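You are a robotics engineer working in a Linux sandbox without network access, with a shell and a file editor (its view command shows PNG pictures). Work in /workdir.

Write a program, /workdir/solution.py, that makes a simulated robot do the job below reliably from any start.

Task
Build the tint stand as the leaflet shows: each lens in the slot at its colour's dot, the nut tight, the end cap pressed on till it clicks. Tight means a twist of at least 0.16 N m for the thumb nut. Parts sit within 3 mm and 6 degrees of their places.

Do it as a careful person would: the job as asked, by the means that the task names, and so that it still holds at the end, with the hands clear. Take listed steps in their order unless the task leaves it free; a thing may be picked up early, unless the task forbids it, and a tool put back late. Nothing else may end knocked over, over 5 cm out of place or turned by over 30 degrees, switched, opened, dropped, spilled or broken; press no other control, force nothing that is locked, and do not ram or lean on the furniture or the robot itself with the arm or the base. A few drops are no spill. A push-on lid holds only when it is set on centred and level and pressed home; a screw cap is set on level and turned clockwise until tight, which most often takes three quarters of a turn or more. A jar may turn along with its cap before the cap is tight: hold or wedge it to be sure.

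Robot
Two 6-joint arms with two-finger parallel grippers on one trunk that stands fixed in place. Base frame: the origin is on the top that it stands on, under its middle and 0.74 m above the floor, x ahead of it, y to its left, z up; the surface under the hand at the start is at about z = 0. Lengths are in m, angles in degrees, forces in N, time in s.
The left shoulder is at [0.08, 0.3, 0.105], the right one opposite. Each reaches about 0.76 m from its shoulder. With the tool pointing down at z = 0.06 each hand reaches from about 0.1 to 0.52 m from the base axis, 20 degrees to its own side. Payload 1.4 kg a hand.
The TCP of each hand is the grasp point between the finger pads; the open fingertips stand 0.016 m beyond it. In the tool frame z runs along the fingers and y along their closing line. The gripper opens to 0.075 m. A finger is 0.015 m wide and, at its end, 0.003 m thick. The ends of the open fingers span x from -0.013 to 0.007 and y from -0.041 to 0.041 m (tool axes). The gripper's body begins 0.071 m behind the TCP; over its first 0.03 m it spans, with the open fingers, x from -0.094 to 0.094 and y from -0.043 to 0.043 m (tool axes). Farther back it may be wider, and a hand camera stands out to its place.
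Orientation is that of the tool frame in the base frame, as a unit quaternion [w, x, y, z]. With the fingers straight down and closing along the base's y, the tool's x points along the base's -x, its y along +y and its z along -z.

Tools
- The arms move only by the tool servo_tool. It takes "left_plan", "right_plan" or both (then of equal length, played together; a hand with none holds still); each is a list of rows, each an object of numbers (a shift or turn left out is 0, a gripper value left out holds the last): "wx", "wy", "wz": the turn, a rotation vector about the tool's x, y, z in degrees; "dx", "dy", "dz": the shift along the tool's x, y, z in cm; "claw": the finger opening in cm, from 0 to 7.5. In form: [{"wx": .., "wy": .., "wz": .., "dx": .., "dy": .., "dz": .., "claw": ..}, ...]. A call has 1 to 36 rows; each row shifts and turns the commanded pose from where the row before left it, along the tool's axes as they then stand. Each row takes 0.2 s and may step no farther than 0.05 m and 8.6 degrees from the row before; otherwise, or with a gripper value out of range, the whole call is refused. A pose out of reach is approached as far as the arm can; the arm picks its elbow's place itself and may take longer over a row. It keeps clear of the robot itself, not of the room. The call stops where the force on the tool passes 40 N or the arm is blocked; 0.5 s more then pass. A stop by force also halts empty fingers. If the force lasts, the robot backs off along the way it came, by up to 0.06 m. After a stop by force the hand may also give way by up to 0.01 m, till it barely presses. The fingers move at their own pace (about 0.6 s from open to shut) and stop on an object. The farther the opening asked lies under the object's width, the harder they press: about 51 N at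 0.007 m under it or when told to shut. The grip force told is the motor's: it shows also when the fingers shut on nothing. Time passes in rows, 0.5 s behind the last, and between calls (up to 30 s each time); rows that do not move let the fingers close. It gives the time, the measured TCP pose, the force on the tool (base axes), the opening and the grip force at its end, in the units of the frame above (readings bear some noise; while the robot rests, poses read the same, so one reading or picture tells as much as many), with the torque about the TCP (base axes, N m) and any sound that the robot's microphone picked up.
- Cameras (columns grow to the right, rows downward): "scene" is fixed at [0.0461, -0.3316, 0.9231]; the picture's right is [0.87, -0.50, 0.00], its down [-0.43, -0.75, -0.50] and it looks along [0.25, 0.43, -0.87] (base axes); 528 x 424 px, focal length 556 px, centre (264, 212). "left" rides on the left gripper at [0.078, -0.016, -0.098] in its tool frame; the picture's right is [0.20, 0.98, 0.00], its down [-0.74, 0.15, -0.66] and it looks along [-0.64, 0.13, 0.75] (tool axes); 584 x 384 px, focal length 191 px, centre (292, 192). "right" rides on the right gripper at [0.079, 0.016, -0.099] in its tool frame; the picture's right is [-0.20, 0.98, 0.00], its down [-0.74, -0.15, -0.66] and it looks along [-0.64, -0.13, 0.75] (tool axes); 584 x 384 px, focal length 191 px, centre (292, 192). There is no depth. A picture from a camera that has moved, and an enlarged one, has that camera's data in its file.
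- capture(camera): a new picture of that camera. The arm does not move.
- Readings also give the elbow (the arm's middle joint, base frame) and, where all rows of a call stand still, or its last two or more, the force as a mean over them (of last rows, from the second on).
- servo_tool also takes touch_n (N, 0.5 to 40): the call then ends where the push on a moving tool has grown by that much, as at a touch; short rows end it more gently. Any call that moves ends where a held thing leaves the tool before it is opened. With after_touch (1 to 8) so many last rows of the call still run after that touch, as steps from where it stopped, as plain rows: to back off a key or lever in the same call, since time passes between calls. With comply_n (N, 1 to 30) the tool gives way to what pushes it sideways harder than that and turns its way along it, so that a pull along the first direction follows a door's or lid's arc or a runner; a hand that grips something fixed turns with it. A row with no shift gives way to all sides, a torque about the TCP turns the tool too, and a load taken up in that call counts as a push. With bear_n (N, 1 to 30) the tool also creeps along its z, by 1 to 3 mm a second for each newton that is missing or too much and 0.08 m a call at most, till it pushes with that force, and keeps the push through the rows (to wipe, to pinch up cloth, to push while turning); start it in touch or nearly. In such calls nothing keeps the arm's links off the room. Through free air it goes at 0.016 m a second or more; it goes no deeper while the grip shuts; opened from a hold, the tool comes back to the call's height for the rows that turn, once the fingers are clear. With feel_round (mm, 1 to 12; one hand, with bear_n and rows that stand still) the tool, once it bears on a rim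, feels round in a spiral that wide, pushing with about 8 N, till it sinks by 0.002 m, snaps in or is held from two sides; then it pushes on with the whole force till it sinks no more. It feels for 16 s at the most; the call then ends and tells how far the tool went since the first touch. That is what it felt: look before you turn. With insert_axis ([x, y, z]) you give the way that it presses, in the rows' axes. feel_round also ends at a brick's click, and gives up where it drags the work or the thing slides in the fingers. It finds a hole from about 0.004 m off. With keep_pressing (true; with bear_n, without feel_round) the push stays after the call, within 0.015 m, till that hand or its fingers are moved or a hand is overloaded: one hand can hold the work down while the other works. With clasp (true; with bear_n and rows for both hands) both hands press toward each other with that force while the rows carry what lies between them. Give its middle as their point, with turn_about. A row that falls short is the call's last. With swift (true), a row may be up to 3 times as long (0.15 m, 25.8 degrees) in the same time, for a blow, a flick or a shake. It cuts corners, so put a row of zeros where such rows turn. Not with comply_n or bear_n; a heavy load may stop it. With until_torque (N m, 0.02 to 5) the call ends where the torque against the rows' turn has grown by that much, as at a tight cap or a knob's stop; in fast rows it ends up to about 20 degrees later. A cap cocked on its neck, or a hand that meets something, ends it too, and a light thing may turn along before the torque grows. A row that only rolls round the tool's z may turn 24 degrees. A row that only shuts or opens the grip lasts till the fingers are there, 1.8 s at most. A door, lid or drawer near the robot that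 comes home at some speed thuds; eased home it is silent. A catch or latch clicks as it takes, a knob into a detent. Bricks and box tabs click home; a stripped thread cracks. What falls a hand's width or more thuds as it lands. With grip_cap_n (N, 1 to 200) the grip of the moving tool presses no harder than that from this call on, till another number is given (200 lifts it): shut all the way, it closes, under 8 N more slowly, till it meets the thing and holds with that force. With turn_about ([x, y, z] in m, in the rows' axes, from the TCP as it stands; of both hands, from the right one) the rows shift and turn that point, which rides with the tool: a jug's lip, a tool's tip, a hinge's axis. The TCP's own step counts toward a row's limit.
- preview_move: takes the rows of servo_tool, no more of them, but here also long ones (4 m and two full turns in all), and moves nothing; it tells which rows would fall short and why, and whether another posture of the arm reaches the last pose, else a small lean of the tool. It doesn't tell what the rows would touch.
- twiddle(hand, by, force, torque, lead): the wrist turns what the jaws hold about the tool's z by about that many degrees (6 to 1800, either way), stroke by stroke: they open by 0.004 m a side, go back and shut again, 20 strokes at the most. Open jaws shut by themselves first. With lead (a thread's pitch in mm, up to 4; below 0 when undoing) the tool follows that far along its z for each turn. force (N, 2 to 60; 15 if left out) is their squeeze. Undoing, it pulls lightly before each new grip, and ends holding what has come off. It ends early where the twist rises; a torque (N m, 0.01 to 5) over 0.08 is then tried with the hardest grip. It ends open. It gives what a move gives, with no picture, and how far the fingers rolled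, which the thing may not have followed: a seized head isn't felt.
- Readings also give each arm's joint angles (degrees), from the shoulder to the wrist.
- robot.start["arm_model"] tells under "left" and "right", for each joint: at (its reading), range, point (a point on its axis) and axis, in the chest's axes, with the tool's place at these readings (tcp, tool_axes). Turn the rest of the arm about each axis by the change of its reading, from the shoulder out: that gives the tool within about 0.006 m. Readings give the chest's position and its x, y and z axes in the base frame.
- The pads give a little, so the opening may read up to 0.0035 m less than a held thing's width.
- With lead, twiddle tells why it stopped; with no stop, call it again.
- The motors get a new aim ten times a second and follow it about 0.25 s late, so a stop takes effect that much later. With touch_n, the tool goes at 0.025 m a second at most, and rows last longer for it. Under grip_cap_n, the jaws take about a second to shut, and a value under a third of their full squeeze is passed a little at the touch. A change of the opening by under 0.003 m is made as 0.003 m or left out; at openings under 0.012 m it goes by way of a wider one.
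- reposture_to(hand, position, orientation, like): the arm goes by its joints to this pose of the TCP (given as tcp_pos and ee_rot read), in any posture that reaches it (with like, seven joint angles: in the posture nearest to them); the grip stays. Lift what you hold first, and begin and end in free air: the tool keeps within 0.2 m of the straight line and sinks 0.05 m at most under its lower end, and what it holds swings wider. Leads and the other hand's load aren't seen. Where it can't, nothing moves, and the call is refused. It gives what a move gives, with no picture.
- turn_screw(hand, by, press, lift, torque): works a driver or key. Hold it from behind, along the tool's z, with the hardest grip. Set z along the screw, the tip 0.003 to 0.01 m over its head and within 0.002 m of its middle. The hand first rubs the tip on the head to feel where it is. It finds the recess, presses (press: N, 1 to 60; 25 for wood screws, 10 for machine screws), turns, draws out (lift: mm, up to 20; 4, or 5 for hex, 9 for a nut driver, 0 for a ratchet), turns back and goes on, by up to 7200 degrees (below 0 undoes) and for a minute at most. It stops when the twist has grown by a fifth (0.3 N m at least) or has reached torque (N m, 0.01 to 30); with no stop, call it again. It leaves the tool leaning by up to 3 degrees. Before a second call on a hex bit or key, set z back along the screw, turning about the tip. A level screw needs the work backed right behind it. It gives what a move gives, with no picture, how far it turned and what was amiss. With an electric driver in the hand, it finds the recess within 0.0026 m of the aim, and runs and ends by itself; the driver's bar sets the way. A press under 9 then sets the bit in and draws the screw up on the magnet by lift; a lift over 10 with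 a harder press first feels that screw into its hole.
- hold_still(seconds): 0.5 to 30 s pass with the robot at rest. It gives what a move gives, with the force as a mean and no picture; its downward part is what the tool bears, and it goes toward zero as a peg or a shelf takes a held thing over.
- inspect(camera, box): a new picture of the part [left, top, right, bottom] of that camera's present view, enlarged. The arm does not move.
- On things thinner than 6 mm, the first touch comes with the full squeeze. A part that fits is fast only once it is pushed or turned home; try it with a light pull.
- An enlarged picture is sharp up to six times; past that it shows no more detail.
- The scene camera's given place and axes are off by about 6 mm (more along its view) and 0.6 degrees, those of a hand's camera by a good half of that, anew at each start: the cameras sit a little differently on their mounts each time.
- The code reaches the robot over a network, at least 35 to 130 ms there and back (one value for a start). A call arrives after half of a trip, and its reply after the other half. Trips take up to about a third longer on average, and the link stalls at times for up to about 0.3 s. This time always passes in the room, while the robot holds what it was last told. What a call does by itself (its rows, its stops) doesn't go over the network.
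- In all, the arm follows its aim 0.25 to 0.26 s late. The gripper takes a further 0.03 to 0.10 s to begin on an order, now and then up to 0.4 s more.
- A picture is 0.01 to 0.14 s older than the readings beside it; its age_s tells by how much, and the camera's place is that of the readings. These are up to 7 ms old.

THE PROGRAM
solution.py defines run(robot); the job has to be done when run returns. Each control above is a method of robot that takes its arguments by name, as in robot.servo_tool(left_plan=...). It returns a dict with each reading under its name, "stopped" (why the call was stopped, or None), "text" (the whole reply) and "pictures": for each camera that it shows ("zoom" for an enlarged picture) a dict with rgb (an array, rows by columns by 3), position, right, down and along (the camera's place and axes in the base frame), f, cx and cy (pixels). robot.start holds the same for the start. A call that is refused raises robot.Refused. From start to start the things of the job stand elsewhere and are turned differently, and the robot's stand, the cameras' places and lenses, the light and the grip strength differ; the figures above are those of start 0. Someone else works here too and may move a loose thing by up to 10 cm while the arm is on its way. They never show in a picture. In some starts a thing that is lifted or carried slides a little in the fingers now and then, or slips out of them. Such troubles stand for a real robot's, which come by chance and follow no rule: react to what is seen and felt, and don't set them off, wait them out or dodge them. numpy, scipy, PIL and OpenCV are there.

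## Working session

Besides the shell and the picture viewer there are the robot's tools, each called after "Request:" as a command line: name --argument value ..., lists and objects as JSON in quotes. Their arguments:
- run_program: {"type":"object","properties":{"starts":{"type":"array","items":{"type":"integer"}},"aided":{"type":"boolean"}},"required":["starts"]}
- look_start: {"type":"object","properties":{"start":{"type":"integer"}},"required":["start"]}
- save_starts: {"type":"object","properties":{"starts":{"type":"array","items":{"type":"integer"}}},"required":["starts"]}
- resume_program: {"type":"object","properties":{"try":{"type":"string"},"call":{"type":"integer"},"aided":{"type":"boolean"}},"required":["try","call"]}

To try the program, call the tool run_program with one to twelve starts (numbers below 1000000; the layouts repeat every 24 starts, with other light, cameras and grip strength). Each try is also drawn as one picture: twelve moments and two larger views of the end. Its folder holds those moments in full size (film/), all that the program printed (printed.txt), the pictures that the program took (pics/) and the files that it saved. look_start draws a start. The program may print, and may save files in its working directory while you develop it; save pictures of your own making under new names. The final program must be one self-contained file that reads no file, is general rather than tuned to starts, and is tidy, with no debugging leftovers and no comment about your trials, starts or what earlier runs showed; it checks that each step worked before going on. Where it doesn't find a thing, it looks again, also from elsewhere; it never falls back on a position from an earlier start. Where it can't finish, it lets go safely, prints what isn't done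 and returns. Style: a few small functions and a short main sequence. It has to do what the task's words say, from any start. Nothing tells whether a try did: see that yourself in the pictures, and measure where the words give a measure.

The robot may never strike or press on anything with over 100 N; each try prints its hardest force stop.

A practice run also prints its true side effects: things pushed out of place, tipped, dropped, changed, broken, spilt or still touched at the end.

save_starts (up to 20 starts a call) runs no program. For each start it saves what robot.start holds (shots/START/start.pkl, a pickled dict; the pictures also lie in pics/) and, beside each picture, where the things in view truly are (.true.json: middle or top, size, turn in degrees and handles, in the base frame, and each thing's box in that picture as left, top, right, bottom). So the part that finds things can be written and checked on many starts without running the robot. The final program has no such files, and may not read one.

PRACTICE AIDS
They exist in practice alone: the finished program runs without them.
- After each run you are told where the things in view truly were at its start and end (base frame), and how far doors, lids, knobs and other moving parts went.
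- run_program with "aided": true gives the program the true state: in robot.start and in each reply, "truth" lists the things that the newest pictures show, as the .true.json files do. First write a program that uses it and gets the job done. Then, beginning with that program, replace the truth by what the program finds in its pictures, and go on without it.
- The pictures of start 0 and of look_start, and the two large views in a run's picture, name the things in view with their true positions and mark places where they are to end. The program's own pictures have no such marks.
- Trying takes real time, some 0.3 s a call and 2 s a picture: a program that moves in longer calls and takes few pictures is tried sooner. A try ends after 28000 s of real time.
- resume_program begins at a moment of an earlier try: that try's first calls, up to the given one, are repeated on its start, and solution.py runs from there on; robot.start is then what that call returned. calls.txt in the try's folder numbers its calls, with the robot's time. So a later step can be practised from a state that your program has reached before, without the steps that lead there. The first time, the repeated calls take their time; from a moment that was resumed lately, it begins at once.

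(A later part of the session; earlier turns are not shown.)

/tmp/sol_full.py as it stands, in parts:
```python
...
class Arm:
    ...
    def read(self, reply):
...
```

Request:
run_program --starts '[17,20,22]'

```text
start 17: the program ran to its end; ended at 160 s after 96 calls; force stops 0; side effects: none; picture: runs/059_start17/film.png
truly, at the start (base frame, m): spindle base middle [0.481, -0.21, 0.1], turned -59.0 degrees; foot collar middle [0.402, -0.12, 0.007], turned 91.0 degrees; sample lens middle [0.698, -0.383, 0.031], turned -49.0 degrees; sample lens middle [0.216, 0.016, 0.031], turned -55.0 degrees; sample lens middle [0.624, -0.37, 0.031], turned -49.0 degrees; sample lens middle [0.221, 0.091, 0.031], turned -55.0 degrees; sample lens middle [0.622, -0.295, 0.031], turned -49.0 degrees; sample lens middle [0.149, 0.11, 0.031], turned -55.0 degrees; sample lens middle [0.662, -0.414, 0.031], turned -49.0 degrees; sample lens middle [0.188, 0.138, 0.031], turned -55.0 degrees; large tier middle [0.137, -0.119, 0.015], turned 105.0 degrees; sample lens middle [0.586, -0.326, 0.031], turned -49.0 degrees; sample lens middle [0.182, 0.063, 0.031], turned -55.0 degrees; sample lens middle [0.255, 0.044, 0.031], turned -55.0 degrees; sample lens middle [0.66, -0.339, 0.031], turned -49.0 degrees; small tier middle [0.35, -0.425, 0.015], turned -164.0 degrees
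truly, at the end (base frame, m): spindle base middle [0.481, -0.21, 0.1], turned -59.0 degrees; foot collar middle [0.402, -0.12, 0.007], turned 91.0 degrees; sample lens middle [0.698, -0.383, 0.031], turned -49.0 degrees; sample lens middle [0.216, 0.016, 0.031], turned -55.0 degrees; sample lens middle [0.624, -0.37, 0.031], turned -49.0 degrees; sample lens middle [0.221, 0.091, 0.031], turned -55.0 degrees; sample lens middle [0.622, -0.295, 0.031], turned -49.0 degrees; sample lens middle [0.149, 0.11, 0.031], turned -55.0 degrees; sample lens middle [0.662, -0.414, 0.031], turned -49.0 degrees; sample lens middle [0.188, 0.138, 0.031], turned -55.0 degrees; large tier middle [0.137, -0.119, 0.015], turned 105.0 degrees; sample lens middle [0.586, -0.326, 0.031], turned -49.0 degrees; sample lens middle [0.182, 0.063, 0.031], turned -55.0 degrees; sample lens middle [0.255, 0.044, 0.031], turned -55.0 degrees; sample lens middle [0.66, -0.339, 0.031], turned -49.0 degrees; small tier middle [0.35, -0.425, 0.015], turned -164.0 degrees
large tier [ 0.1384 -0.1186  0.0001] 15.5
small tier [ 0.3575 -0.4214  0.    ] 106.7
rack [ 0.1995  0.0793 -0.    ] 126.5
rack [ 0.65   -0.3461 -0.0002] 131.9
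stand [ 0.4846 -0.2036  0.0001] -0.0
leaflet [ 0.4694 -0.0597  0.0122] 46.4
collar [ 0.4044 -0.1141  0.    ] 0.0
spacer [ 0.3253 -0.2741  0.    ] 0.0
spacer [ 0.2467 -0.2025  0.    ] -0.0
drum [ 0.3588 -0.037   0.    ] 0.0
nut [ 0.5302 -0.4033 -0.    ] -0.0
cap [ 0.5359 -0.4853  0.    ] 0.0
[ 0.4694 -0.0597  0.0122 -0.0361  0.1078  0.8088] ['grey', 'green', 'pink', 'orange', 'brown', 'blue', 'red', 'brown', 'teal', 'purple', 'yellow', 'grey'] real 197.09419870376587
The tint stand is built.

start 20: the program ran to its end; ended at 226 s after 131 calls; force stops 0; side effects: none; picture: runs/059_start20/film.png
truly, at the start (base frame, m): spindle base middle [0.325, -0.069, 0.1], turned -157.0 degrees; foot collar middle [0.328, -0.333, 0.007], turned 136.0 degrees; sample lens middle [0.556, -0.417, 0.031], turned -84.0 degrees; sample lens middle [0.43, 0.199, 0.031], turned -92.0 degrees; sample lens middle [0.503, -0.364, 0.031], turned -84.0 degrees; sample lens middle [0.48, 0.256, 0.031], turned -92.0 degrees; sample lens middle [0.544, -0.301, 0.031], turned -84.0 degrees; sample lens middle [0.434, 0.315, 0.031], turned -92.0 degrees; sample lens middle [0.509, -0.422, 0.031], turned -84.0 degrees; sample lens middle [0.482, 0.314, 0.031], turned -92.0 degrees; large tier middle [0.256, 0.172, 0.015], turned 30.0 degrees; sample lens middle [0.497, -0.306, 0.031], turned -84.0 degrees; sample lens middle [0.432, 0.257, 0.031], turned -92.0 degrees; sample lens middle [0.478, 0.198, 0.031], turned -92.0 degrees; sample lens middle [0.55, -0.359, 0.031], turned -84.0 degrees; small tier middle [0.11, -0.142, 0.015], turned 31.0 degrees
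truly, at the end (base frame, m): spindle base middle [0.325, -0.069, 0.1], turned -157.0 degrees; foot collar middle [0.328, -0.333, 0.007], turned 136.0 degrees; sample lens middle [0.556, -0.417, 0.031], turned -84.0 degrees; sample lens middle [0.43, 0.199, 0.031], turned -92.0 degrees; sample lens middle [0.503, -0.364, 0.031], turned -84.0 degrees; sample lens middle [0.48, 0.256, 0.031], turned -92.0 degrees; sample lens middle [0.544, -0.301, 0.031], turned -84.0 degrees; sample lens middle [0.434, 0.315, 0.031], turned -92.0 degrees; sample lens middle [0.509, -0.422, 0.031], turned -84.0 degrees; sample lens middle [0.482, 0.314, 0.031], turned -92.0 degrees; large tier middle [0.256, 0.172, 0.015], turned 30.0 degrees; sample lens middle [0.497, -0.306, 0.031], turned -84.0 degrees; sample lens middle [0.432, 0.257, 0.031], turned -92.0 degrees; sample lens middle [0.478, 0.198, 0.031], turned -92.0 degrees; sample lens middle [0.55, -0.359, 0.031], turned -84.0 degrees; small tier middle [0.11, -0.142, 0.015], turned 31.0 degrees
large tier [0.2549 0.1715 0.0002] -60.8
small tier [ 0.1007 -0.1404  0.0002] -60.5
rack [ 0.4573  0.2514 -0.0002] 86.9
rack [ 0.5148 -0.3701 -0.0001] 94.8
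stand [ 0.3187 -0.0722 -0.0002] -0.0
leaflet [ 0.5312 -0.0332  0.0123] -0.9
collar [ 0.3155 -0.3365  0.    ] -0.0
spacer [ 0.4858 -0.5037  0.    ] 0.0
spacer [ 0.2039 -0.0151  0.    ] -0.0
drum [ 0.3657 -0.2198  0.    ] -0.0
nut [ 0.1332 -0.3239 -0.    ] -0.0
cap [ 0.384  -0.4818  0.    ] -0.0
[ 0.5312 -0.0332  0.0123  0.0094  0.0104 -0.0155] ['grey', 'green', 'pink', 'orange', 'brown', 'blue', 'red', 'brown', 'teal', 'purple', 'yellow', 'grey'] real 261.83782863616943
The tint stand is built.

start 22: the program ran to its end; ended at 149 s after 81 calls; force stops 0; side effects: none; picture: runs/059_start22/film.png
truly, at the start (base frame, m): spindle base middle [0.349, 0.143, 0.1], turned 174.0 degrees; sample lens middle [0.431, -0.15, 0.031], turned -90.0 degrees; sample lens middle [0.372, 0.469, 0.031], turned -103.0 degrees; sample lens middle [0.383, -0.092, 0.031], turned -90.0 degrees; sample lens middle [0.432, 0.514, 0.031], turned -103.0 degrees; sample lens middle [0.431, -0.034, 0.031], turned -90.0 degrees; sample lens middle [0.399, 0.581, 0.031], turned -103.0 degrees; sample lens middle [0.383, -0.15, 0.031], turned -90.0 degrees; sample lens middle [0.445, 0.57, 0.031], turned -103.0 degrees; large tier middle [0.239, 0.309, 0.015], turned -91.0 degrees; sample lens middle [0.383, -0.034, 0.031], turned -90.0 degrees; sample lens middle [0.385, 0.525, 0.031], turned -103.0 degrees; sample lens middle [0.418, 0.457, 0.031], turned -103.0 degrees; sample lens middle [0.431, -0.092, 0.031], turned -90.0 degrees; small tier middle [0.163, 0.121, 0.015], turned -83.0 degrees; tier spacer middle [0.368, -0.209, 0.014], turned 61.0 degrees
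truly, at the end (base frame, m): spindle base middle [0.349, 0.143, 0.1], turned 174.0 degrees; foot collar middle [0.136, -0.019, 0.007], turned -122.0 degrees; sample lens middle [0.431, -0.15, 0.031], turned -90.0 degrees; sample lens middle [0.372, 0.469, 0.031], turned -103.0 degrees; sample lens middle [0.383, -0.092, 0.031], turned -90.0 degrees; sample lens middle [0.432, 0.514, 0.031], turned -103.0 degrees; sample lens middle [0.431, -0.034, 0.031], turned -90.0 degrees; sample lens middle [0.399, 0.581, 0.031], turned -103.0 degrees; sample lens middle [0.383, -0.15, 0.031], turned -90.0 degrees; sample lens middle [0.445, 0.57, 0.031], turned -103.0 degrees; large tier middle [0.239, 0.309, 0.015], turned -91.0 degrees; sample lens middle [0.383, -0.034, 0.031], turned -90.0 degrees; sample lens middle [0.385, 0.525, 0.031], turned -103.0 degrees; sample lens middle [0.418, 0.457, 0.031], turned -103.0 degrees; sample lens middle [0.431, -0.092, 0.031], turned -90.0 degrees; small tier middle [0.163, 0.121, 0.015], turned -83.0 degrees
large tier [0.2237 0.3087 0.0002] 179.7
small tier [0.1472 0.1198 0.0001] -173.0
rack [ 0.3932 -0.094  -0.0001] 90.5
rack [ 0.3935  0.5212 -0.    ] 76.7
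stand [ 0.3342  0.1422 -0.0002] -0.0
leaflet [0.5141 0.1526 0.0005] -2.3
collar [ 0.1205 -0.0209  0.    ] -0.0
spacer [0.4108 0.296  0.    ] 0.0
spacer [ 0.3536 -0.2111  0.    ] -0.0
drum [ 0.2422  0.5085 -0.    ] -0.0
nut [ 0.3213  0.0363 -0.    ] 0.0
cap [ 0.1229 -0.1764  0.    ] -0.0
[ 0.5141  0.1526  0.0005  0.0104  0.0724 -0.0402] ['red', 'brown', 'teal', 'purple', 'yellow', 'grey', 'grey', 'green', 'pink', 'orange', 'brown', 'blue'] real 166.75758814811707
The tint stand is built.
```

```bash
cd /workdir && cp /tmp/sol_full.py solution.py && rm -rf src_060 && cp -r src src_060 && python3 -c "import ast;ast.parse(open('solution.py').read())"
```

```text
(no output)
```

Request:
run_program --starts '[36,37,38,39,40,41,42,43,44,45,46,47]'

```text
start 36: the program ran to its end; ended at 1729 s after 895 calls; force stops 0; side effects: none; picture: runs/060_start36/film.png
truly, at the start (base frame, m): spindle base middle [0.238, -0.004, 0.1], turned 91.0 degrees; foot collar middle [0.384, 0.012, 0.007], turned 126.0 degrees; sample lens middle [0.442, -0.278, 0.031], turned -66.0 degrees; sample lens middle [0.417, 0.228, 0.031], turned -94.0 degrees; sample lens middle [0.375, -0.244, 0.031], turned -66.0 degrees; sample lens middle [0.469, 0.282, 0.031], turned -94.0 degrees; sample lens middle [0.395, -0.171, 0.031], turned -66.0 degrees; sample lens middle [0.426, 0.343, 0.031], turned -94.0 degrees; sample lens middle [0.398, -0.297, 0.031], turned -66.0 degrees; sample lens middle [0.473, 0.34, 0.031], turned -94.0 degrees; large tier middle [0.213, 0.22, 0.015], turned -167.0 degrees; sample lens middle [0.351, -0.191, 0.031], turned -66.0 degrees; sample lens middle [0.421, 0.285, 0.031], turned -94.0 degrees; sample lens middle [0.465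, 0.224, 0.031], turned -94.0 degrees; sample lens middle [0.419, -0.225, 0.031], turned -66.0 degrees; small tier middle [0.226, -0.392, 0.015], turned -51.0 degrees
truly, at the end (base frame, m): spindle base middle [0.232, -0.008, 0.1], turned 85.0 degrees; sample lens middle [0.277, 0.031, 0.057], turned 130.0 degrees; sample lens middle [0.292, -0.012, 0.057], turned -93.0 degrees; sample lens middle [0.23, -0.039, 0.115], turned -5.0 degrees; sample lens middle [0.193, 0.038, 0.057], turned 40.0 degrees; sample lens middle [0.172, -0.004, 0.057], turned 86.0 degrees; sample lens middle [0.187, -0.047, 0.057], turned 131.0 degrees; sample lens middle [0.228, -0.068, 0.057], turned -3.0 degrees; sample lens middle [0.271, -0.053, 0.057], turned 41.0 degrees; large tier middle [0.232, -0.008, 0.043], turned 86.0 degrees; sample lens middle [0.263, -0.011, 0.115], turned -96.0 degrees; sample lens middle [0.235, 0.023, 0.115], turned -5.0 degrees; sample lens middle [0.201, -0.006, 0.115], turned -96.0 degrees; sample lens middle [0.237, 0.052, 0.057], turned -4.0 degrees; small tier middle [0.232, -0.008, 0.101], turned 85.0 degrees; tier spacer middle [0.232, -0.008, 0.13], turned -139.0 degrees
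The tint stand is built.

start 37: the program ran to its end; ended at 2508 s after 1329 calls; force stops 1, the hardest at 40 N; side effects: none; picture: runs/060_start37/film.png
truly, at the start (base frame, m): spindle base middle [0.307, -0.032, 0.1], turned -90.0 degrees; foot collar middle [0.202, -0.06, 0.007], turned -135.0 degrees; sample lens middle [0.443, -0.268, 0.031], turned -55.0 degrees; sample lens middle [0.388, 0.165, 0.031], turned -86.0 degrees; sample lens middle [0.371, -0.247, 0.031], turned -55.0 degrees; sample lens middle [0.432, 0.226, 0.031], turned -86.0 degrees; sample lens middle [0.377, -0.172, 0.031], turned -55.0 degrees; sample lens middle [0.38, 0.281, 0.031], turned -86.0 degrees; sample lens middle [0.404, -0.295, 0.031], turned -55.0 degrees; sample lens middle [0.428, 0.284, 0.031], turned -86.0 degrees; large tier middle [0.233, 0.161, 0.015], turned 148.0 degrees; sample lens middle [0.338, -0.2, 0.031], turned -55.0 degrees; sample lens middle [0.384, 0.223, 0.031], turned -86.0 degrees; sample lens middle [0.436, 0.168, 0.031], turned -86.0 degrees; sample lens middle [0.41, -0.22, 0.031], turned -55.0 degrees; small tier middle [0.202, -0.185, 0.015], turned -30.0 degrees
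truly, at the end (base frame, m): spindle base middle [0.237, -0.017, 0.1], turned -89.0 degrees; foot collar middle [0.237, -0.016, 0.021], turned -124.0 degrees; sample lens middle [0.198, -0.06, 0.057], turned 139.0 degrees; sample lens middle [0.175, -0.02, 0.057], turned -86.0 degrees; sample lens middle [0.24, -0.078, 0.057], turned 4.0 degrees; sample lens middle [0.281, -0.056, 0.057], turned -131.0 degrees; sample lens middle [0.296, -0.013, 0.057], turned 94.0 degrees; sample lens middle [0.276, 0.029, 0.057], turned -41.0 degrees; sample lens middle [0.19, 0.024, 0.057], turned -131.0 degrees; large tier middle [0.236, -0.017, 0.043], turned -86.0 degrees; sample lens middle [0.206, -0.018, 0.115], turned 94.0 degrees; sample lens middle [0.239, -0.047, 0.115], turned 3.0 degrees; sample lens middle [0.268, -0.015, 0.115], turned -86.0 degrees; sample lens middle [0.235, 0.013, 0.115], turned -177.0 degrees; small tier middle [0.237, -0.016, 0.101], turned -87.0 degrees; tier spacer middle [0.237, -0.017, 0.13], turned 96.0 degrees
The tint stand is built.

start 38: the program ran to its end; ended at 1877 s after 977 calls; force stops 0; side effects: none; picture: runs/060_start38/film.png
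truly, at the start (base frame, m): spindle base middle [0.285, -0.038, 0.1], turned -72.0 degrees; foot collar middle [0.334, -0.275, 0.007], turned 127.0 degrees; sample lens middle [0.48, -0.347, 0.031], turned -96.0 degrees; sample lens middle [0.508, 0.177, 0.031], turned -105.0 degrees; sample lens middle [0.438, -0.285, 0.031], turned -96.0 degrees; sample lens middle [0.569, 0.221, 0.031], turned -105.0 degrees; sample lens middle [0.492, -0.232, 0.031], turned -96.0 degrees; sample lens middle [0.537, 0.289, 0.031], turned -105.0 degrees; sample lens middle [0.433, -0.342, 0.031], turned -96.0 degrees; sample lens middle [0.583, 0.277, 0.031], turned -105.0 degrees; large tier middle [0.238, 0.184, 0.015], turned 1.0 degrees; sample lens middle [0.444, -0.227, 0.031], turned -96.0 degrees; sample lens middle [0.522, 0.233, 0.031], turned -105.0 degrees; sample lens middle [0.554, 0.165, 0.031], turned -105.0 degrees; sample lens middle [0.486, -0.29, 0.031], turned -96.0 degrees; small tier middle [0.379, -0.45, 0.015], turned 171.0 degrees
truly, at the end (base frame, m): spindle base middle [0.237, 0.003, 0.1], turned -4.0 degrees; sample lens middle [0.235, -0.059, 0.057], turned -3.0 degrees; sample lens middle [0.278, -0.041, 0.057], turned -137.0 degrees; sample lens middle [0.297, 0.0, 0.057], turned -95.0 degrees; sample lens middle [0.281, 0.043, 0.057], turned 132.0 degrees; sample lens middle [0.24, 0.063, 0.057], turned 178.0 degrees; sample lens middle [0.196, 0.047, 0.057], turned 41.0 degrees; sample lens middle [0.177, 0.006, 0.057], turned 88.0 degrees; sample lens middle [0.193, -0.038, 0.057], turned 133.0 degrees; large tier middle [0.237, 0.003, 0.043], turned -3.0 degrees; sample lens middle [0.235, -0.028, 0.115], turned 177.0 degrees;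 sample lens middle [0.268, 0.001, 0.115], turned 86.0 degrees; sample lens middle [0.239, 0.034, 0.115], turned 177.0 degrees; sample lens middle [0.206, 0.005, 0.115], turned -94.0 degrees; small tier middle [0.237, 0.003, 0.101], turned -4.0 degrees; tier spacer middle [0.236, 0.003, 0.13], turned 166.0 degrees
The tint stand is built.

start 39: the program ran to its end; ended at 1804 s after 936 calls; force stops 0; side effects: none; picture: runs/060_start39/film.png
truly, at the start (base frame, m): spindle base middle [0.263, 0.336, 0.1], turned 108.0 degrees; foot collar middle [0.472, 0.258, 0.007], turned -87.0 degrees; sample lens middle [0.387, -0.143, 0.031], turned -95.0 degrees; sample lens middle [0.437, 0.512, 0.031], turned -85.0 degrees; sample lens middle [0.344, -0.081, 0.031], turned -95.0 degrees; sample lens middle [0.48, 0.574, 0.031], turned -85.0 degrees; sample lens middle [0.397, -0.028, 0.031], turned -95.0 degrees; sample lens middle [0.427, 0.628, 0.031], turned -85.0 degrees; sample lens middle [0.339, -0.139, 0.031], turned -95.0 degrees; sample lens middle [0.475, 0.632, 0.031], turned -85.0 degrees; large tier middle [0.281, 0.579, 0.015], turned 149.0 degrees; sample lens middle [0.349, -0.024, 0.031], turned -95.0 degrees; sample lens middle [0.432, 0.57, 0.031], turned -85.0 degrees; sample lens middle [0.485, 0.516, 0.031], turned -85.0 degrees; sample lens middle [0.392, -0.086, 0.031], turned -95.0 degrees; small tier middle [0.121, 0.133, 0.015], turned -137.0 degrees
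truly, at the end (base frame, m): spindle base middle [0.22, 0.004, 0.1], turned 0.0 degrees; foot collar middle [0.221, 0.004, 0.021], turned -129.0 degrees; sample lens middle [0.215, -0.056, 0.057], turned 175.0 degrees; sample lens middle [0.259, -0.042, 0.057], turned 41.0 degrees; sample lens middle [0.28, -0.001, 0.057], turned -95.0 degrees; sample lens middle [0.265, 0.043, 0.057], turned 130.0 degrees; sample lens middle [0.225, 0.064, 0.057], turned -6.0 degrees; sample lens middle [0.182, 0.048, 0.057], turned 40.0 degrees; sample lens middle [0.16, 0.009, 0.057], turned -94.0 degrees; sample lens middle [0.174, -0.035, 0.057], turned 131.0 degrees; large tier middle [0.22, 0.004, 0.043], turned -5.0 degrees; sample lens middle [0.223, 0.035, 0.115], turned -4.0 degrees; sample lens middle [0.251, 0.002, 0.115], turned 86.0 degrees; sample lens middle [0.218, -0.027, 0.115], turned 175.0 degrees; sample lens middle [0.189, 0.007, 0.115], turned -95.0 degrees; small tier middle [0.22, 0.004, 0.101], turned -5.0 degrees
The tint stand is built.

start 40: the program ran to its end; ended at 1851 s after 997 calls; force stops 0; side effects: none; picture: runs/060_start40/film.png
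truly, at the start (base frame, m): spindle base middle [0.329, 0.0, 0.1], turned -100.0 degrees; foot collar middle [0.365, 0.135, 0.007], turned 107.0 degrees; sample lens middle [0.445, -0.277, 0.031], turned -94.0 degrees; sample lens middle [0.434, 0.279, 0.031], turned -125.0 degrees; sample lens middle [0.401, -0.216, 0.031], turned -94.0 degrees; sample lens middle [0.506, 0.299, 0.031], turned -125.0 degrees; sample lens middle [0.452, -0.161, 0.031], turned -94.0 degrees; sample lens middle [0.5, 0.374, 0.031], turned -125.0 degrees; sample lens middle [0.397, -0.274, 0.031], turned -94.0 degrees; sample lens middle [0.539, 0.347, 0.031], turned -125.0 degrees; large tier middle [0.292, 0.278, 0.015], turned 18.0 degrees; sample lens middle [0.404, -0.159, 0.031], turned -94.0 degrees; sample lens middle [0.467, 0.326, 0.031], turned -125.0 degrees; sample lens middle [0.473, 0.251, 0.031], turned -125.0 degrees; sample lens middle [0.449, -0.219, 0.031], turned -94.0 degrees; small tier middle [0.214, -0.147, 0.015], turned -99.0 degrees
truly, at the end (base frame, m): spindle base middle [0.227, 0.022, 0.1], turned -95.0 degrees; sample lens middle [0.167, 0.027, 0.057], turned -93.0 degrees; sample lens middle [0.181, -0.017, 0.057], turned 131.0 degrees; sample lens middle [0.221, -0.038, 0.057], turned 177.0 degrees; sample lens middle [0.265, -0.024, 0.057], turned 40.0 degrees; sample lens middle [0.286, 0.017, 0.057], turned -95.0 degrees; sample lens middle [0.272, 0.06, 0.057], turned 129.0 degrees; sample lens middle [0.189, 0.067, 0.057], turned 40.0 degrees; large tier middle [0.226, 0.022, 0.043], turned -95.0 degrees; sample lens middle [0.258, 0.02, 0.115], turned -93.0 degrees; sample lens middle [0.228, 0.053, 0.115], turned 176.0 degrees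; sample lens middle [0.197, 0.023, 0.115], turned 87.0 degrees; sample lens middle [0.224, -0.009, 0.115], turned 176.0 degrees; small tier middle [0.226, 0.022, 0.101], turned -93.0 degrees; tier spacer middle [0.227, 0.022, 0.13], turned 141.0 degrees; name drum middle [0.226, 0.021, 0.157], turned 153.0 degrees
The tint stand is built.

start 41: the program ran to its end; ended at 213 s after 87 calls; force stops 0; side effects: none; picture: runs/060_start41/film.png
truly, at the start (base frame, m): spindle base middle [0.481, -0.21, 0.1], turned -59.0 degrees; foot collar middle [0.402, -0.12, 0.007], turned 91.0 degrees; sample lens middle [0.698, -0.383, 0.031], turned -49.0 degrees; sample lens middle [0.216, 0.016, 0.031], turned -55.0 degrees; sample lens middle [0.624, -0.37, 0.031], turned -49.0 degrees; sample lens middle [0.221, 0.091, 0.031], turned -55.0 degrees; sample lens middle [0.622, -0.295, 0.031], turned -49.0 degrees; sample lens middle [0.149, 0.11, 0.031], turned -55.0 degrees; sample lens middle [0.662, -0.414, 0.031], turned -49.0 degrees; sample lens middle [0.188, 0.138, 0.031], turned -55.0 degrees; large tier middle [0.137, -0.119, 0.015], turned 105.0 degrees; sample lens middle [0.586, -0.326, 0.031], turned -49.0 degrees; sample lens middle [0.182, 0.063, 0.031], turned -55.0 degrees; sample lens middle [0.255, 0.044, 0.031], turned -55.0 degrees; sample lens middle [0.66, -0.339, 0.031], turned -49.0 degrees; small tier middle [0.35, -0.425, 0.015], turned -164.0 degrees
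truly, at the end (base frame, m): spindle base middle [0.481, -0.21, 0.1], turned -59.0 degrees; foot collar middle [0.402, -0.12, 0.007], turned 91.0 degrees; sample lens middle [0.698, -0.383, 0.031], turned -49.0 degrees; sample lens middle [0.216, 0.016, 0.031], turned -55.0 degrees; sample lens middle [0.624, -0.37, 0.031], turned -49.0 degrees; sample lens middle [0.221, 0.091, 0.031], turned -55.0 degrees; sample lens middle [0.622, -0.295, 0.031], turned -49.0 degrees; sample lens middle [0.149, 0.11, 0.031], turned -55.0 degrees; sample lens middle [0.662, -0.414, 0.031], turned -49.0 degrees; sample lens middle [0.188, 0.138, 0.031], turned -55.0 degrees; large tier middle [0.137, -0.119, 0.015], turned 105.0 degrees; sample lens middle [0.586, -0.326, 0.031], turned -49.0 degrees; sample lens middle [0.182, 0.063, 0.031], turned -55.0 degrees; sample lens middle [0.255, 0.044, 0.031], turned -55.0 degrees; sample lens middle [0.66, -0.339, 0.031], turned -49.0 degrees; small tier middle [0.35, -0.425, 0.015], turned -164.0 degrees
Stopped: the left arm was stopped: stopped in row 26 (left hand): the arm was blocked (forearm on something outside); the commanded pose is now the measured one. Not done: stand, collar, large tier, blue, teal, green, yellow, pink, purple, orange, red, spacer, small tier, brown, brown, grey, grey, spacer, drum, nut, cap.

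start 42: the program ran to its end; ended at 2121 s after 1070 calls; force stops 0; side effects: none; picture: runs/060_start42/film.png
truly, at the start (base frame, m): spindle base middle [0.379, -0.046, 0.1], turned -71.0 degrees; foot collar middle [0.252, -0.202, 0.007], turned -156.0 degrees; sample lens middle [0.51, -0.346, 0.031], turned -101.0 degrees; sample lens middle [0.42, 0.208, 0.031], turned -91.0 degrees; sample lens middle [0.474, -0.281, 0.031], turned -101.0 degrees; sample lens middle [0.469, 0.265, 0.031], turned -91.0 degrees; sample lens middle [0.532, -0.232, 0.031], turned -101.0 degrees; sample lens middle [0.423, 0.324, 0.031], turned -91.0 degrees; sample lens middle [0.463, -0.338, 0.031], turned -101.0 degrees; sample lens middle [0.471, 0.323, 0.031], turned -91.0 degrees; large tier middle [0.292, 0.156, 0.015], turned -166.0 degrees; sample lens middle [0.485, -0.224, 0.031], turned -101.0 degrees; sample lens middle [0.421, 0.266, 0.031], turned -91.0 degrees; sample lens middle [0.468, 0.207, 0.031], turned -91.0 degrees; sample lens middle [0.521, -0.289, 0.031], turned -101.0 degrees; small tier middle [0.347, -0.2, 0.015], turned -96.0 degrees
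truly, at the end (base frame, m): spindle base middle [0.243, 0.007, 0.1], turned 0.0 degrees; sample lens middle [0.243, -0.053, 0.057], turned 178.0 degrees; sample lens middle [0.286, -0.036, 0.057], turned -135.0 degrees; sample lens middle [0.305, 0.006, 0.057], turned -90.0 degrees; sample lens middle [0.286, 0.049, 0.057], turned -43.0 degrees; sample lens middle [0.202, 0.049, 0.057], turned 44.0 degrees; sample lens middle [0.184, 0.007, 0.057], turned 90.0 degrees; sample lens middle [0.201, -0.036, 0.057], turned 135.0 degrees; large tier middle [0.244, 0.007, 0.043], turned 0.0 degrees; sample lens middle [0.244, -0.024, 0.115], turned 178.0 degrees; sample lens middle [0.213, 0.007, 0.115], turned -91.0 degrees; sample lens middle [0.244, 0.038, 0.115], turned -178.0 degrees; sample lens middle [0.274, 0.007, 0.115], turned -89.0 degrees; small tier middle [0.244, 0.007, 0.101], turned 0.0 degrees; tier spacer middle [0.243, 0.007, 0.13], turned -92.0 degrees; name drum middle [0.244, 0.008, 0.157], turned -104.0 degrees
The tint stand is built.

start 43: the program ran to its end; ended at 1897 s after 996 calls; force stops 0; side effects: none; picture: runs/060_start43/film.png
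truly, at the start (base frame, m): spindle base middle [0.222, -0.077, 0.1], turned 130.0 degrees; foot collar middle [0.466, -0.22, 0.007], turned 166.0 degrees; sample lens middle [0.49, -0.435, 0.031], turned -87.0 degrees; sample lens middle [0.363, 0.149, 0.031], turned -95.0 degrees; sample lens middle [0.439, -0.38, 0.031], turned -87.0 degrees; sample lens middle [0.415, 0.203, 0.031], turned -95.0 degrees; sample lens middle [0.484, -0.319, 0.031], turned -87.0 degrees; sample lens middle [0.372, 0.265, 0.031], turned -95.0 degrees; sample lens middle [0.442, -0.437, 0.031], turned -87.0 degrees; sample lens middle [0.42, 0.261, 0.031], turned -95.0 degrees; large tier middle [0.231, 0.189, 0.015], turned -16.0 degrees; sample lens middle [0.436, -0.322, 0.031], turned -87.0 degrees; sample lens middle [0.367, 0.207, 0.031], turned -95.0 degrees; sample lens middle [0.411, 0.145, 0.031], turned -95.0 degrees; sample lens middle [0.487, -0.377, 0.031], turned -87.0 degrees; small tier middle [0.295, -0.535, 0.015], turned 163.0 degrees
truly, at the end (base frame, m): spindle base middle [0.237, 0.002, 0.1], turned -177.0 degrees; foot collar middle [0.237, 0.002, 0.021], turned -141.0 degrees; sample lens middle [0.234, 0.062, 0.057], turned 3.0 degrees; sample lens middle [0.208, -0.001, 0.115], turned -85.0 degrees; sample lens middle [0.193, 0.042, 0.057], turned 50.0 degrees; sample lens middle [0.198, -0.043, 0.057], turned -43.0 degrees; sample lens middle [0.241, -0.058, 0.057], turned 4.0 degrees; sample lens middle [0.283, -0.039, 0.057], turned -132.0 degrees; sample lens middle [0.297, 0.005, 0.057], turned 93.0 degrees; sample lens middle [0.277, 0.047, 0.057], turned -40.0 degrees; large tier middle [0.238, 0.002, 0.043], turned -177.0 degrees;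 sample lens middle [0.235, 0.033, 0.115], turned 6.0 degrees; sample lens middle [0.269, 0.005, 0.115], turned -84.0 degrees; sample lens middle [0.241, -0.029, 0.115], turned -175.0 degrees; sample lens middle [0.179, -0.001, 0.057], turned 93.0 degrees; small tier middle [0.238, 0.002, 0.101], turned -175.0 degrees
The tint stand is built.

start 44: the program ran to its end; ended at 1886 s after 1084 calls; force stops 0; side effects: none; picture: runs/060_start44/film.png
truly, at the start (base frame, m): spindle base middle [0.325, -0.069, 0.1], turned -157.0 degrees; foot collar middle [0.328, -0.333, 0.007], turned 136.0 degrees; sample lens middle [0.556, -0.417, 0.031], turned -84.0 degrees; sample lens middle [0.43, 0.199, 0.031], turned -92.0 degrees; sample lens middle [0.503, -0.364, 0.031], turned -84.0 degrees; sample lens middle [0.48, 0.256, 0.031], turned -92.0 degrees; sample lens middle [0.544, -0.301, 0.031], turned -84.0 degrees; sample lens middle [0.434, 0.315, 0.031], turned -92.0 degrees; sample lens middle [0.509, -0.422, 0.031], turned -84.0 degrees; sample lens middle [0.482, 0.314, 0.031], turned -92.0 degrees; large tier middle [0.256, 0.172, 0.015], turned 30.0 degrees; sample lens middle [0.497, -0.306, 0.031], turned -84.0 degrees; sample lens middle [0.432, 0.257, 0.031], turned -92.0 degrees; sample lens middle [0.478, 0.198, 0.031], turned -92.0 degrees; sample lens middle [0.55, -0.359, 0.031], turned -84.0 degrees; small tier middle [0.11, -0.142, 0.015], turned 31.0 degrees
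truly, at the end (base frame, m): spindle base middle [0.243, 0.003, 0.1], turned -173.0 degrees; foot collar middle [0.244, 0.002, 0.021], turned -133.0 degrees; sample lens middle [0.195, 0.038, 0.057], turned -126.0 degrees; sample lens middle [0.184, -0.007, 0.057], turned 100.0 degrees; sample lens middle [0.208, -0.048, 0.057], turned -36.0 degrees; sample lens middle [0.253, -0.056, 0.057], turned 9.0 degrees; sample lens middle [0.292, -0.033, 0.057], turned 54.0 degrees; sample lens middle [0.303, 0.012, 0.057], turned 99.0 degrees; sample lens middle [0.278, 0.05, 0.057], turned 144.0 degrees; large tier middle [0.244, 0.003, 0.043], turned -171.0 degrees; sample lens middle [0.239, 0.033, 0.115], turned 11.0 degrees; sample lens middle [0.213, -0.002, 0.115], turned -83.0 degrees; sample lens middle [0.249, -0.028, 0.115], turned -173.0 degrees; sample lens middle [0.275, 0.007, 0.115], turned 98.0 degrees; small tier middle [0.244, 0.002, 0.101], turned -171.0 degrees; tier spacer middle [0.244, 0.003, 0.13], turned 30.0 degrees
Stopped: no pose to move the nut. Not done: nut, cap.

start 45: the program ran to its end; ended at 2226 s after 1155 calls; force stops 0; side effects: none; picture: runs/060_start45/film.png
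truly, at the start (base frame, m): spindle base middle [0.347, -0.026, 0.1], turned 171.0 degrees; foot collar middle [0.581, -0.223, 0.007], turned -58.0 degrees; sample lens middle [0.482, -0.28, 0.031], turned -91.0 degrees; sample lens middle [0.405, 0.314, 0.031], turned -92.0 degrees; sample lens middle [0.434, -0.222, 0.031], turned -91.0 degrees; sample lens middle [0.455, 0.371, 0.031], turned -92.0 degrees; sample lens middle [0.483, -0.164, 0.031], turned -91.0 degrees; sample lens middle [0.409, 0.43, 0.031], turned -92.0 degrees; sample lens middle [0.434, -0.28, 0.031], turned -91.0 degrees; sample lens middle [0.457, 0.429, 0.031], turned -92.0 degrees; large tier middle [0.307, 0.16, 0.015], turned 10.0 degrees; sample lens middle [0.435, -0.164, 0.031], turned -91.0 degrees; sample lens middle [0.407, 0.372, 0.031], turned -92.0 degrees; sample lens middle [0.453, 0.313, 0.031], turned -92.0 degrees; sample lens middle [0.482, -0.222, 0.031], turned -91.0 degrees; small tier middle [0.204, -0.047, 0.015], turned -89.0 degrees
truly, at the end (base frame, m): spindle base middle [0.248, -0.004, 0.1], turned -175.0 degrees; sample lens middle [0.244, 0.056, 0.057], turned -174.0 degrees; sample lens middle [0.203, 0.035, 0.057], turned 48.0 degrees; sample lens middle [0.187, -0.009, 0.057], turned -86.0 degrees; sample lens middle [0.209, -0.049, 0.057], turned 139.0 degrees; sample lens middle [0.253, -0.064, 0.057], turned -175.0 degrees; sample lens middle [0.293, -0.043, 0.057], turned 49.0 degrees; sample lens middle [0.308, 0.001, 0.057], turned -86.0 degrees; sample lens middle [0.287, 0.042, 0.057], turned 140.0 degrees; large tier middle [0.248, -0.004, 0.043], turned -176.0 degrees; sample lens middle [0.25, -0.035, 0.115], turned 2.0 degrees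; sample lens middle [0.279, -0.002, 0.115], turned 95.0 degrees; sample lens middle [0.247, 0.027, 0.115], turned -175.0 degrees; sample lens middle [0.217, -0.006, 0.115], turned -85.0 degrees; small tier middle [0.248, -0.004, 0.101], turned -177.0 degrees; tier spacer middle [0.248, -0.004, 0.13], turned -84.0 degrees
The tint stand is built.

start 46: the program ran to its end; ended at 1739 s after 947 calls; force stops 2, the hardest at 50 N; side effects: ts brown0 is still touched; picture: runs/060_start46/film.png
truly, at the start (base frame, m): spindle base middle [0.349, 0.143, 0.1], turned 174.0 degrees; foot collar middle [0.136, -0.019, 0.007], turned -122.0 degrees; sample lens middle [0.431, -0.15, 0.031], turned -90.0 degrees; sample lens middle [0.372, 0.469, 0.031], turned -103.0 degrees; sample lens middle [0.383, -0.092, 0.031], turned -90.0 degrees; sample lens middle [0.432, 0.514, 0.031], turned -103.0 degrees; sample lens middle [0.431, -0.034, 0.031], turned -90.0 degrees; sample lens middle [0.399, 0.581, 0.031], turned -103.0 degrees; sample lens middle [0.383, -0.15, 0.031], turned -90.0 degrees; sample lens middle [0.445, 0.57, 0.031], turned -103.0 degrees; large tier middle [0.239, 0.309, 0.015], turned -91.0 degrees; sample lens middle [0.383, -0.034, 0.031], turned -90.0 degrees; sample lens middle [0.385, 0.525, 0.031], turned -103.0 degrees; sample lens middle [0.418, 0.457, 0.031], turned -103.0 degrees; sample lens middle [0.431, -0.092, 0.031], turned -90.0 degrees; small tier middle [0.163, 0.121, 0.015], turned -83.0 degrees
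truly, at the end (base frame, m): spindle base middle [0.242, -0.02, 0.1], turned -178.0 degrees; sample lens middle [0.24, 0.04, 0.057], turned -177.0 degrees; sample lens middle [0.199, 0.019, 0.057], turned 48.0 degrees; sample lens middle [0.184, -0.023, 0.057], turned -87.0 degrees; sample lens middle [0.202, -0.065, 0.057], turned 138.0 degrees; sample lens middle [0.246, -0.08, 0.057], turned -176.0 degrees; sample lens middle [0.287, -0.061, 0.057], turned 48.0 degrees; sample lens middle [0.302, -0.018, 0.057], turned -88.0 degrees; sample lens middle [0.283, 0.024, 0.057], turned 139.0 degrees; large tier middle [0.242, -0.02, 0.043], turned -177.0 degrees; sample lens middle [0.384, -0.034, 0.031], turned -89.0 degrees; sample lens middle [0.31, -0.245, 0.24], turned -165.0 degrees; sample lens middle [0.42, 0.459, 0.031], turned -104.0 degrees; sample lens middle [0.273, -0.018, 0.115], turned -87.0 degrees; small tier middle [0.242, -0.02, 0.101], turned -177.0 degrees; tier spacer middle [0.368, -0.209, 0.014], turned 61.0 degrees
Stopped: the brown lens does not sit right in the hand. Not done: brown, grey, grey, spacer, drum, nut, cap.

start 47: the program ran to its end; ended at 1762 s after 987 calls; force stops 0; side effects: none; picture: runs/060_start47/film.png
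truly, at the start (base frame, m): spindle base middle [0.253, -0.057, 0.1], turned -170.0 degrees; foot collar middle [0.438, -0.405, 0.007], turned -155.0 degrees; sample lens middle [0.426, -0.274, 0.031], turned -100.0 degrees; sample lens middle [0.419, 0.155, 0.031], turned -77.0 degrees; sample lens middle [0.389, -0.208, 0.031], turned -100.0 degrees; sample lens middle [0.453, 0.222, 0.031], turned -77.0 degrees; sample lens middle [0.446, -0.159, 0.031], turned -100.0 degrees; sample lens middle [0.393, 0.268, 0.031], turned -77.0 degrees; sample lens middle [0.378, -0.265, 0.031], turned -100.0 degrees; sample lens middle [0.44, 0.278, 0.031], turned -77.0 degrees; large tier middle [0.268, 0.172, 0.015], turned 6.0 degrees; sample lens middle [0.399, -0.151, 0.031], turned -100.0 degrees; sample lens middle [0.406, 0.211, 0.031], turned -77.0 degrees; sample lens middle [0.466, 0.165, 0.031], turned -77.0 degrees; sample lens middle [0.436, -0.217, 0.031], turned -100.0 degrees; small tier middle [0.288, -0.203, 0.015], turned -88.0 degrees
truly, at the end (base frame, m): spindle base middle [0.231, -0.004, 0.1], turned 180.0 degrees; sample lens middle [0.229, 0.056, 0.057], turned -176.0 degrees; sample lens middle [0.187, 0.038, 0.057], turned -135.0 degrees; sample lens middle [0.171, -0.006, 0.057], turned -88.0 degrees; sample lens middle [0.19, -0.048, 0.057], turned -43.0 degrees; sample lens middle [0.232, -0.064, 0.057], turned -179.0 degrees; sample lens middle [0.274, -0.045, 0.057], turned -132.0 degrees; sample lens middle [0.292, -0.002, 0.057], turned -88.0 degrees; sample lens middle [0.272, 0.04, 0.057], turned -42.0 degrees; large tier middle [0.231, -0.004, 0.043], turned -178.0 degrees; sample lens middle [0.232, -0.035, 0.115], turned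 -177.0 degrees; sample lens middle [0.261, -0.002, 0.115], turned -86.0 degrees; sample lens middle [0.229, 0.027, 0.115], turned 2.0 degrees; sample lens middle [0.201, -0.005, 0.115], turned -87.0 degrees; small tier middle [0.231, -0.004, 0.101], turned -177.0 degrees; tier spacer middle [0.231, -0.004, 0.072], turned 47.0 degrees
The tint stand is built.
```

```bash
cd /workdir; for s in 36 37 38 39 40 41 42 43 44 45 46 47; do echo "== $s $(grep -h 'DONE' runs/060_start$s/log.txt | tail -1 | cut -c1-50)"; grep -E '!! trouble' runs/060_start$s/log.txt | cut -c1-150 | uniq -c -f2; done; uptime; ps aux --sort=-%cpu | head -5 | cut -c1-150
```

```text
== 36 [895 1729s] DONE cap real 3162 [ 0.2355 -0.0079  0
== 37 [1329 2508s] DONE cap real 4747 [ 0.2354 -0.0179  
      1 [211 347s] !! trouble the large tier is not where it was
      1 [750 1294s] !! trouble the right arm was stopped: stopped in row 5 (right hand): the force on the tool passed its limit at 40 N (the readings are from
      1 [772 1327s] !! trouble the stand is not where it was
      1 [779 1343s] !! trouble the grey lens does not sit right in the hand
      1 [797 1380s] !! trouble missed the grey lens
      1 [850 1466s] !! trouble the grey lens does not sit right in the hand
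      1 [962 1642s] !! trouble the stand is not where it was
== 38 [977 1877s] DONE cap real 3140 [0.2388 0.0022 0.00
      1 [150 250s] !! trouble the stand does not sit right in the hand
== 39 [936 1804s] DONE cap real 3175 [0.2244 0.0006 0.00
== 40 [997 1851s] DONE cap real 3396 [0.2355 0.0195 0.00
== 41 
      1 [53 89s] !! trouble the left arm was stopped: stopped in row 25 (left hand): the arm was blocked; the commanded pose is now the measured one
      1 [57 103s] !! trouble the left arm was stopped: stopped in row 27 (left hand): the arm was blocked (forearm on something outside); the commanded pose i
      3 [61 118s] !! trouble the left arm was stopped: stopped in row 26 (left hand): the arm was blocked; the commanded pose is now the measured one
      1 [73 161s] !! trouble the left arm was stopped: stopped in row 27 (left hand): the arm was blocked (forearm on something outside); the commanded pose i
      1 [77 176s] !! trouble the left arm was stopped: stopped in row 26 (left hand): the arm was blocked (forearm on something outside); the commanded pose i
      1 [81 191s] !! trouble the left arm was stopped: stopped in row 25 (left hand): the arm was blocked (forearm on something outside); the commanded pose i
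      1 [85 205s] !! trouble the left arm was stopped: stopped in row 26 (left hand): the arm was blocked (forearm on something outside); the commanded pose i
== 42 [1070 2120s] DONE cap real 3588 [0.2413 0.0053 0.0
      1 [125 209s] !! trouble the stand is not where it was
== 43 [996 1897s] DONE cap real 3477 [ 0.2384 -0.0016  0
      1 [107 171s] !! trouble the stand is not where it was
== 44 [1050 1845s] DONE drum real 2731 [0.2387 0.0016 0.
      1 [319 538s] !! trouble the stand does not stay squarely
      9 [1050 1845s] !! trouble no pose to move the nut
== 45 [1155 2225s] DONE cap real 3692 [ 0.2375 -0.0036  
      1 [162 290s] !! trouble the stand is not where it was
== 46 [646 1152s] DONE brown lens real 1824 [ 0.2274 -0.
      1 [141 261s] !! trouble the stand is not where it was
      1 [682 1214s] !! trouble the left arm was stopped: stopped in row 30 (left hand): the force on the tool passed its limit at 40 N (the readings are from 
      1 [709 1256s] !! trouble the left arm was stopped: stopped in row 5 (left hand): the arm was blocked; the commanded pose is now the measured one
      1 [719 1279s] !! trouble the brown lens is not where it was
      1 [829 1450s] !! trouble the brown lens does not sit right
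      1 [845 1470s] !! trouble missed the brown lens
      1 [899 1620s] !! trouble the left arm was stopped: stopped in row 5 (left hand): the force on the tool passed its limit at 50 N (the readings are from a
      3 [919 1671s] !! trouble the brown lens does not sit right in the hand
== 47 [987 1762s] DONE cap real 3238 [ 0.2404 -0.002   0
 02:10:55 up 19:57,  0 users,  load average: 0.00, 0.00, 0.06
USER       PID %CPU %MEM    VSZ   RSS TTY      STAT START   TIME COMMAND
root      3454  0.5  0.0      0     0 ?        I    Dec24   3:22 [kdamond.0]
root         1  0.3  0.3  68432 14688 ?        S<Ll Dec24   4:45 /process_api --firecracker-init --addr 0.0.0.0:2024 --max-ws-buffer-size 32768 --bloc
root     11966  0.0  0.0      0     0 ?        I    00:51   0:01 [kworker/0:2-events]
```

```bash
cd /workdir && grep -vE 'fit .* (collar|spacer|drum|nut|cap) ' runs/060_start41/log.txt | cut -c1-170 | head -60; sed -n 1,40p runs/060_start41/calls.txt | cut -c1-120
```

```text
[1 3s] park left
[7 13s] park right
[12 20s] survey
[17 30s]   fit left large tier 0.97 [39.4 29.9  0.  -0.   0.  16.7] [ 0.1544 -0.1201  0.    ] 17
[17 30s] orient large tier [0.94 0.82 0.59 0.39 0.31 0.44 0.63 0.84] [0.89 0.5  0.29 0.33 0.53 0.5  0.43 0.55]
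[18 30s]   fit left small tier 0.14 [ -6.6   1.1   0.    0.    0.  -20.3] [ 0.4834 -0.1789  0.    ] -20
[19 30s]   fit left small tier 0.21 [  0.6   1.1   0.    0.   -0.  -36. ] [0.1856 0.1261 0.    ] -36
[19 30s]   fit left leaflet 0.77 [ 13.7  -7.5 -15.7  -0.3   1.8  -3.5] [ 0.5424 -0.0198 -0.0157] 48
[20 30s]   fit left rack 0.88 [ 0.1 -1.1 -0.   0.1 -0.  -1.2] [ 0.2158  0.0808 -0.    ] 129
[21 30s]   fit left rack 0.4 [ -1.3 -20.8  -0.    0.1  -0.   -1.5] [ 0.5743 -0.1449 -0.    ] 138
[22 30s]   fit left rack 0.17 [ 7.4 -2.9  0.   0.  -0.  -9.1] [ 0.4124 -0.0475  0.    ] 121
[23 30s]   fit left stand 0.51 [ -0.6 -12.1   0.    0.   -0.    0. ] [ 0.5044 -0.1821  0.    ] 0
[24 30s]   fit left stand 0.16 [-7.3  0.2  0.  -0.   0.   0. ] [0.3427 0.0002 0.    ] 0
[25 30s] small [ 0.523 -0.204  0.   ] {('spacer', None): 0.04, ('drum', None): 0.18, ('cap', None): 0.07}
[26 30s] small [ 0.275 -0.195  0.   ] {('spacer', None): 0.79}
[27 30s] small [ 0.113 -0.206  0.   ] {('collar', None): 0.02, ('spacer', None): 0.22, ('cap', None): 0.03}
[28 30s] small [ 0.496 -0.133  0.   ] {('collar', None): -0.07, ('drum', None): 0.15}
[29 30s] small [ 0.068 -0.21   0.   ] {('collar', None): 0.02, ('spacer', None): 0.19, ('nut', None): -0.05, ('cap', None): 0.09}
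[30 30s] small [ 0.427 -0.099  0.   ] {('collar', None): 0.95}
[31 30s] small [ 0.38  -0.028  0.   ] {('drum', None): 0.95}
[32 30s] small [0.399 0.07  0.   ] {('spacer', None): 0.4, ('drum', None): 0.2}
[33 30s] small [0.048 0.034 0.   ] {('collar', None): 0.2, ('spacer', None): 0.17, ('drum', None): -0.02, ('nut', None): -0.05}
[34 30s] small [0.075 0.208 0.   ] {('collar', None): 0.05, ('spacer', None): 0.18, ('cap', None): -0.01}
[34 30s] park left
[41 66s]   fit right large tier 0.94 [-23.    8.3   0.    0.   -0.   -2.5] [ 0.1385 -0.1194  0.0001] 15
[42 66s]   fit right rack 0.84 [ 0.6 -0.3 -0.  -0.  -0.  -0.1] [ 0.2002  0.0786 -0.0001] 126
[43 66s]   fit right small tier 0.26 [  1.7 -11.9  -0.   -0.   -0.   35.9] [ 0.5117 -0.0469 -0.    ] 36
[44 66s]   fit right small tier 0.27 [  3.4   4.    0.   -0.    0.  -14. ] [ 0.6134 -0.151   0.    ] -14
[45 66s]   fit right rack 0.8 [ 0.9  2.3 -0.  -0.1  0.1  1.5] [ 0.6476 -0.3508 -0.    ] 131
[46 66s]   fit right stand 0.86 [-1.6 -2.   0.  -0.  -0.   0. ] [ 0.4834 -0.207   0.    ] 0
[47 66s] small [0.077 0.203 0.   ] {('collar', None): 0.06, ('spacer', None): 0.06, ('drum', None): -0.14, ('nut', None): -0.14, ('cap', None): 0.08}
[48 66s] small [ 0.082 -0.213  0.   ] {('collar', None): 0.05, ('spacer', None): 0.21, ('drum', None): -0.03, ('cap', None): 0.06}
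[49 66s] small [ 0.526 -0.403  0.   ] {('nut', None): 0.94}
[49 66s] park right
[53 89s] stop time: 89.0
left_tcp_pos: [0.2932, 0.2303, 0.2843]
left_ee_rot: [0.109, -0.326, 0.897, -0.28]
left_wrist_force: [-3.4, -0.5, -4.4]
left_ft_torque: [-0.08, 0.04, 0.04]
left_grip_width: 0.0129
left_finger_force: 0.1
left_joint angles: [-8.5, -12.5, 0.0, 85.8, 86.0, 61.2, 36.9]
left_elbow: [0.0229, 0.295, 0.3628]
right_tcp_pos: [0.3096, -0.2558, 0.2535]
right_ee_rot: [0.245, -0.513, 0.82, 0.074]
right_wrist_force: [0.1, 0.1, -0.9]
right_ft_torque: [0.01, 0.02, -0.02]
right_grip_width: 0.0129
right_finger_force: 0.1
right_joint angles: [4.8, -12.2, 0.0, 86.3, 83.6, 69.9, -55.3]
right_elbow: [0.024, -0.3027, 0.3631]
left joints allow a turn about the tool's z of: [170.0, -80.0]
the left forearm leant on something, up to 25 N
chest position: [0.0001, -0.0003, 0.1051]
chest axes: [[1.0, 0.0, 0.0], [0.0, 1.0, 0.0], [0.0, 0.0, 1.0]]
stops so far: 1
stopped in row 25 (left hand): the arm was blocked; the commanded pose is now the measured one
[53 89s] !! trouble the left arm was stopped: stopped in row 25 (left hand): the arm was blocked; the commanded pose is now the measured one
[53 89s] recover
[53 89s] park left
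1 2.9 s servo_tool
2 7.1 s servo_tool
3 7.9 s servo_tool
4 8.0 s inspect
5 9.4 s servo_tool
6 9.5 s inspect
7 12.7 s servo_tool
8 17.5 s servo_tool
9 18.3 s servo_tool
10 18.4 s inspect
11 19.9 s servo_tool
12 20.1 s inspect
13 21.2 s servo_tool
14 29.0 s servo_tool
15 30.2 s servo_tool
16 30.4 s capture
17 31.2 s inspect
18 31.9 s inspect
19 32.4 s inspect
20 35.0 s inspect
21 36.5 s inspect
22 37.1 s inspect
23 37.6 s inspect
24 37.9 s inspect
25 38.4 s inspect
26 39.2 s inspect
27 40.4 s inspect
28 41.3 s inspect
29 42.2 s inspect
30 43.0 s inspect
31 43.7 s inspect
32 44.5 s inspect
33 45.3 s inspect
34 46.3 s inspect
35 54.9 s servo_tool
36 56.1 s servo_tool
37 57.1 s servo_tool
38 64.9 s servo_tool
39 66.1 s servo_tool
40 66.2 s capture
```

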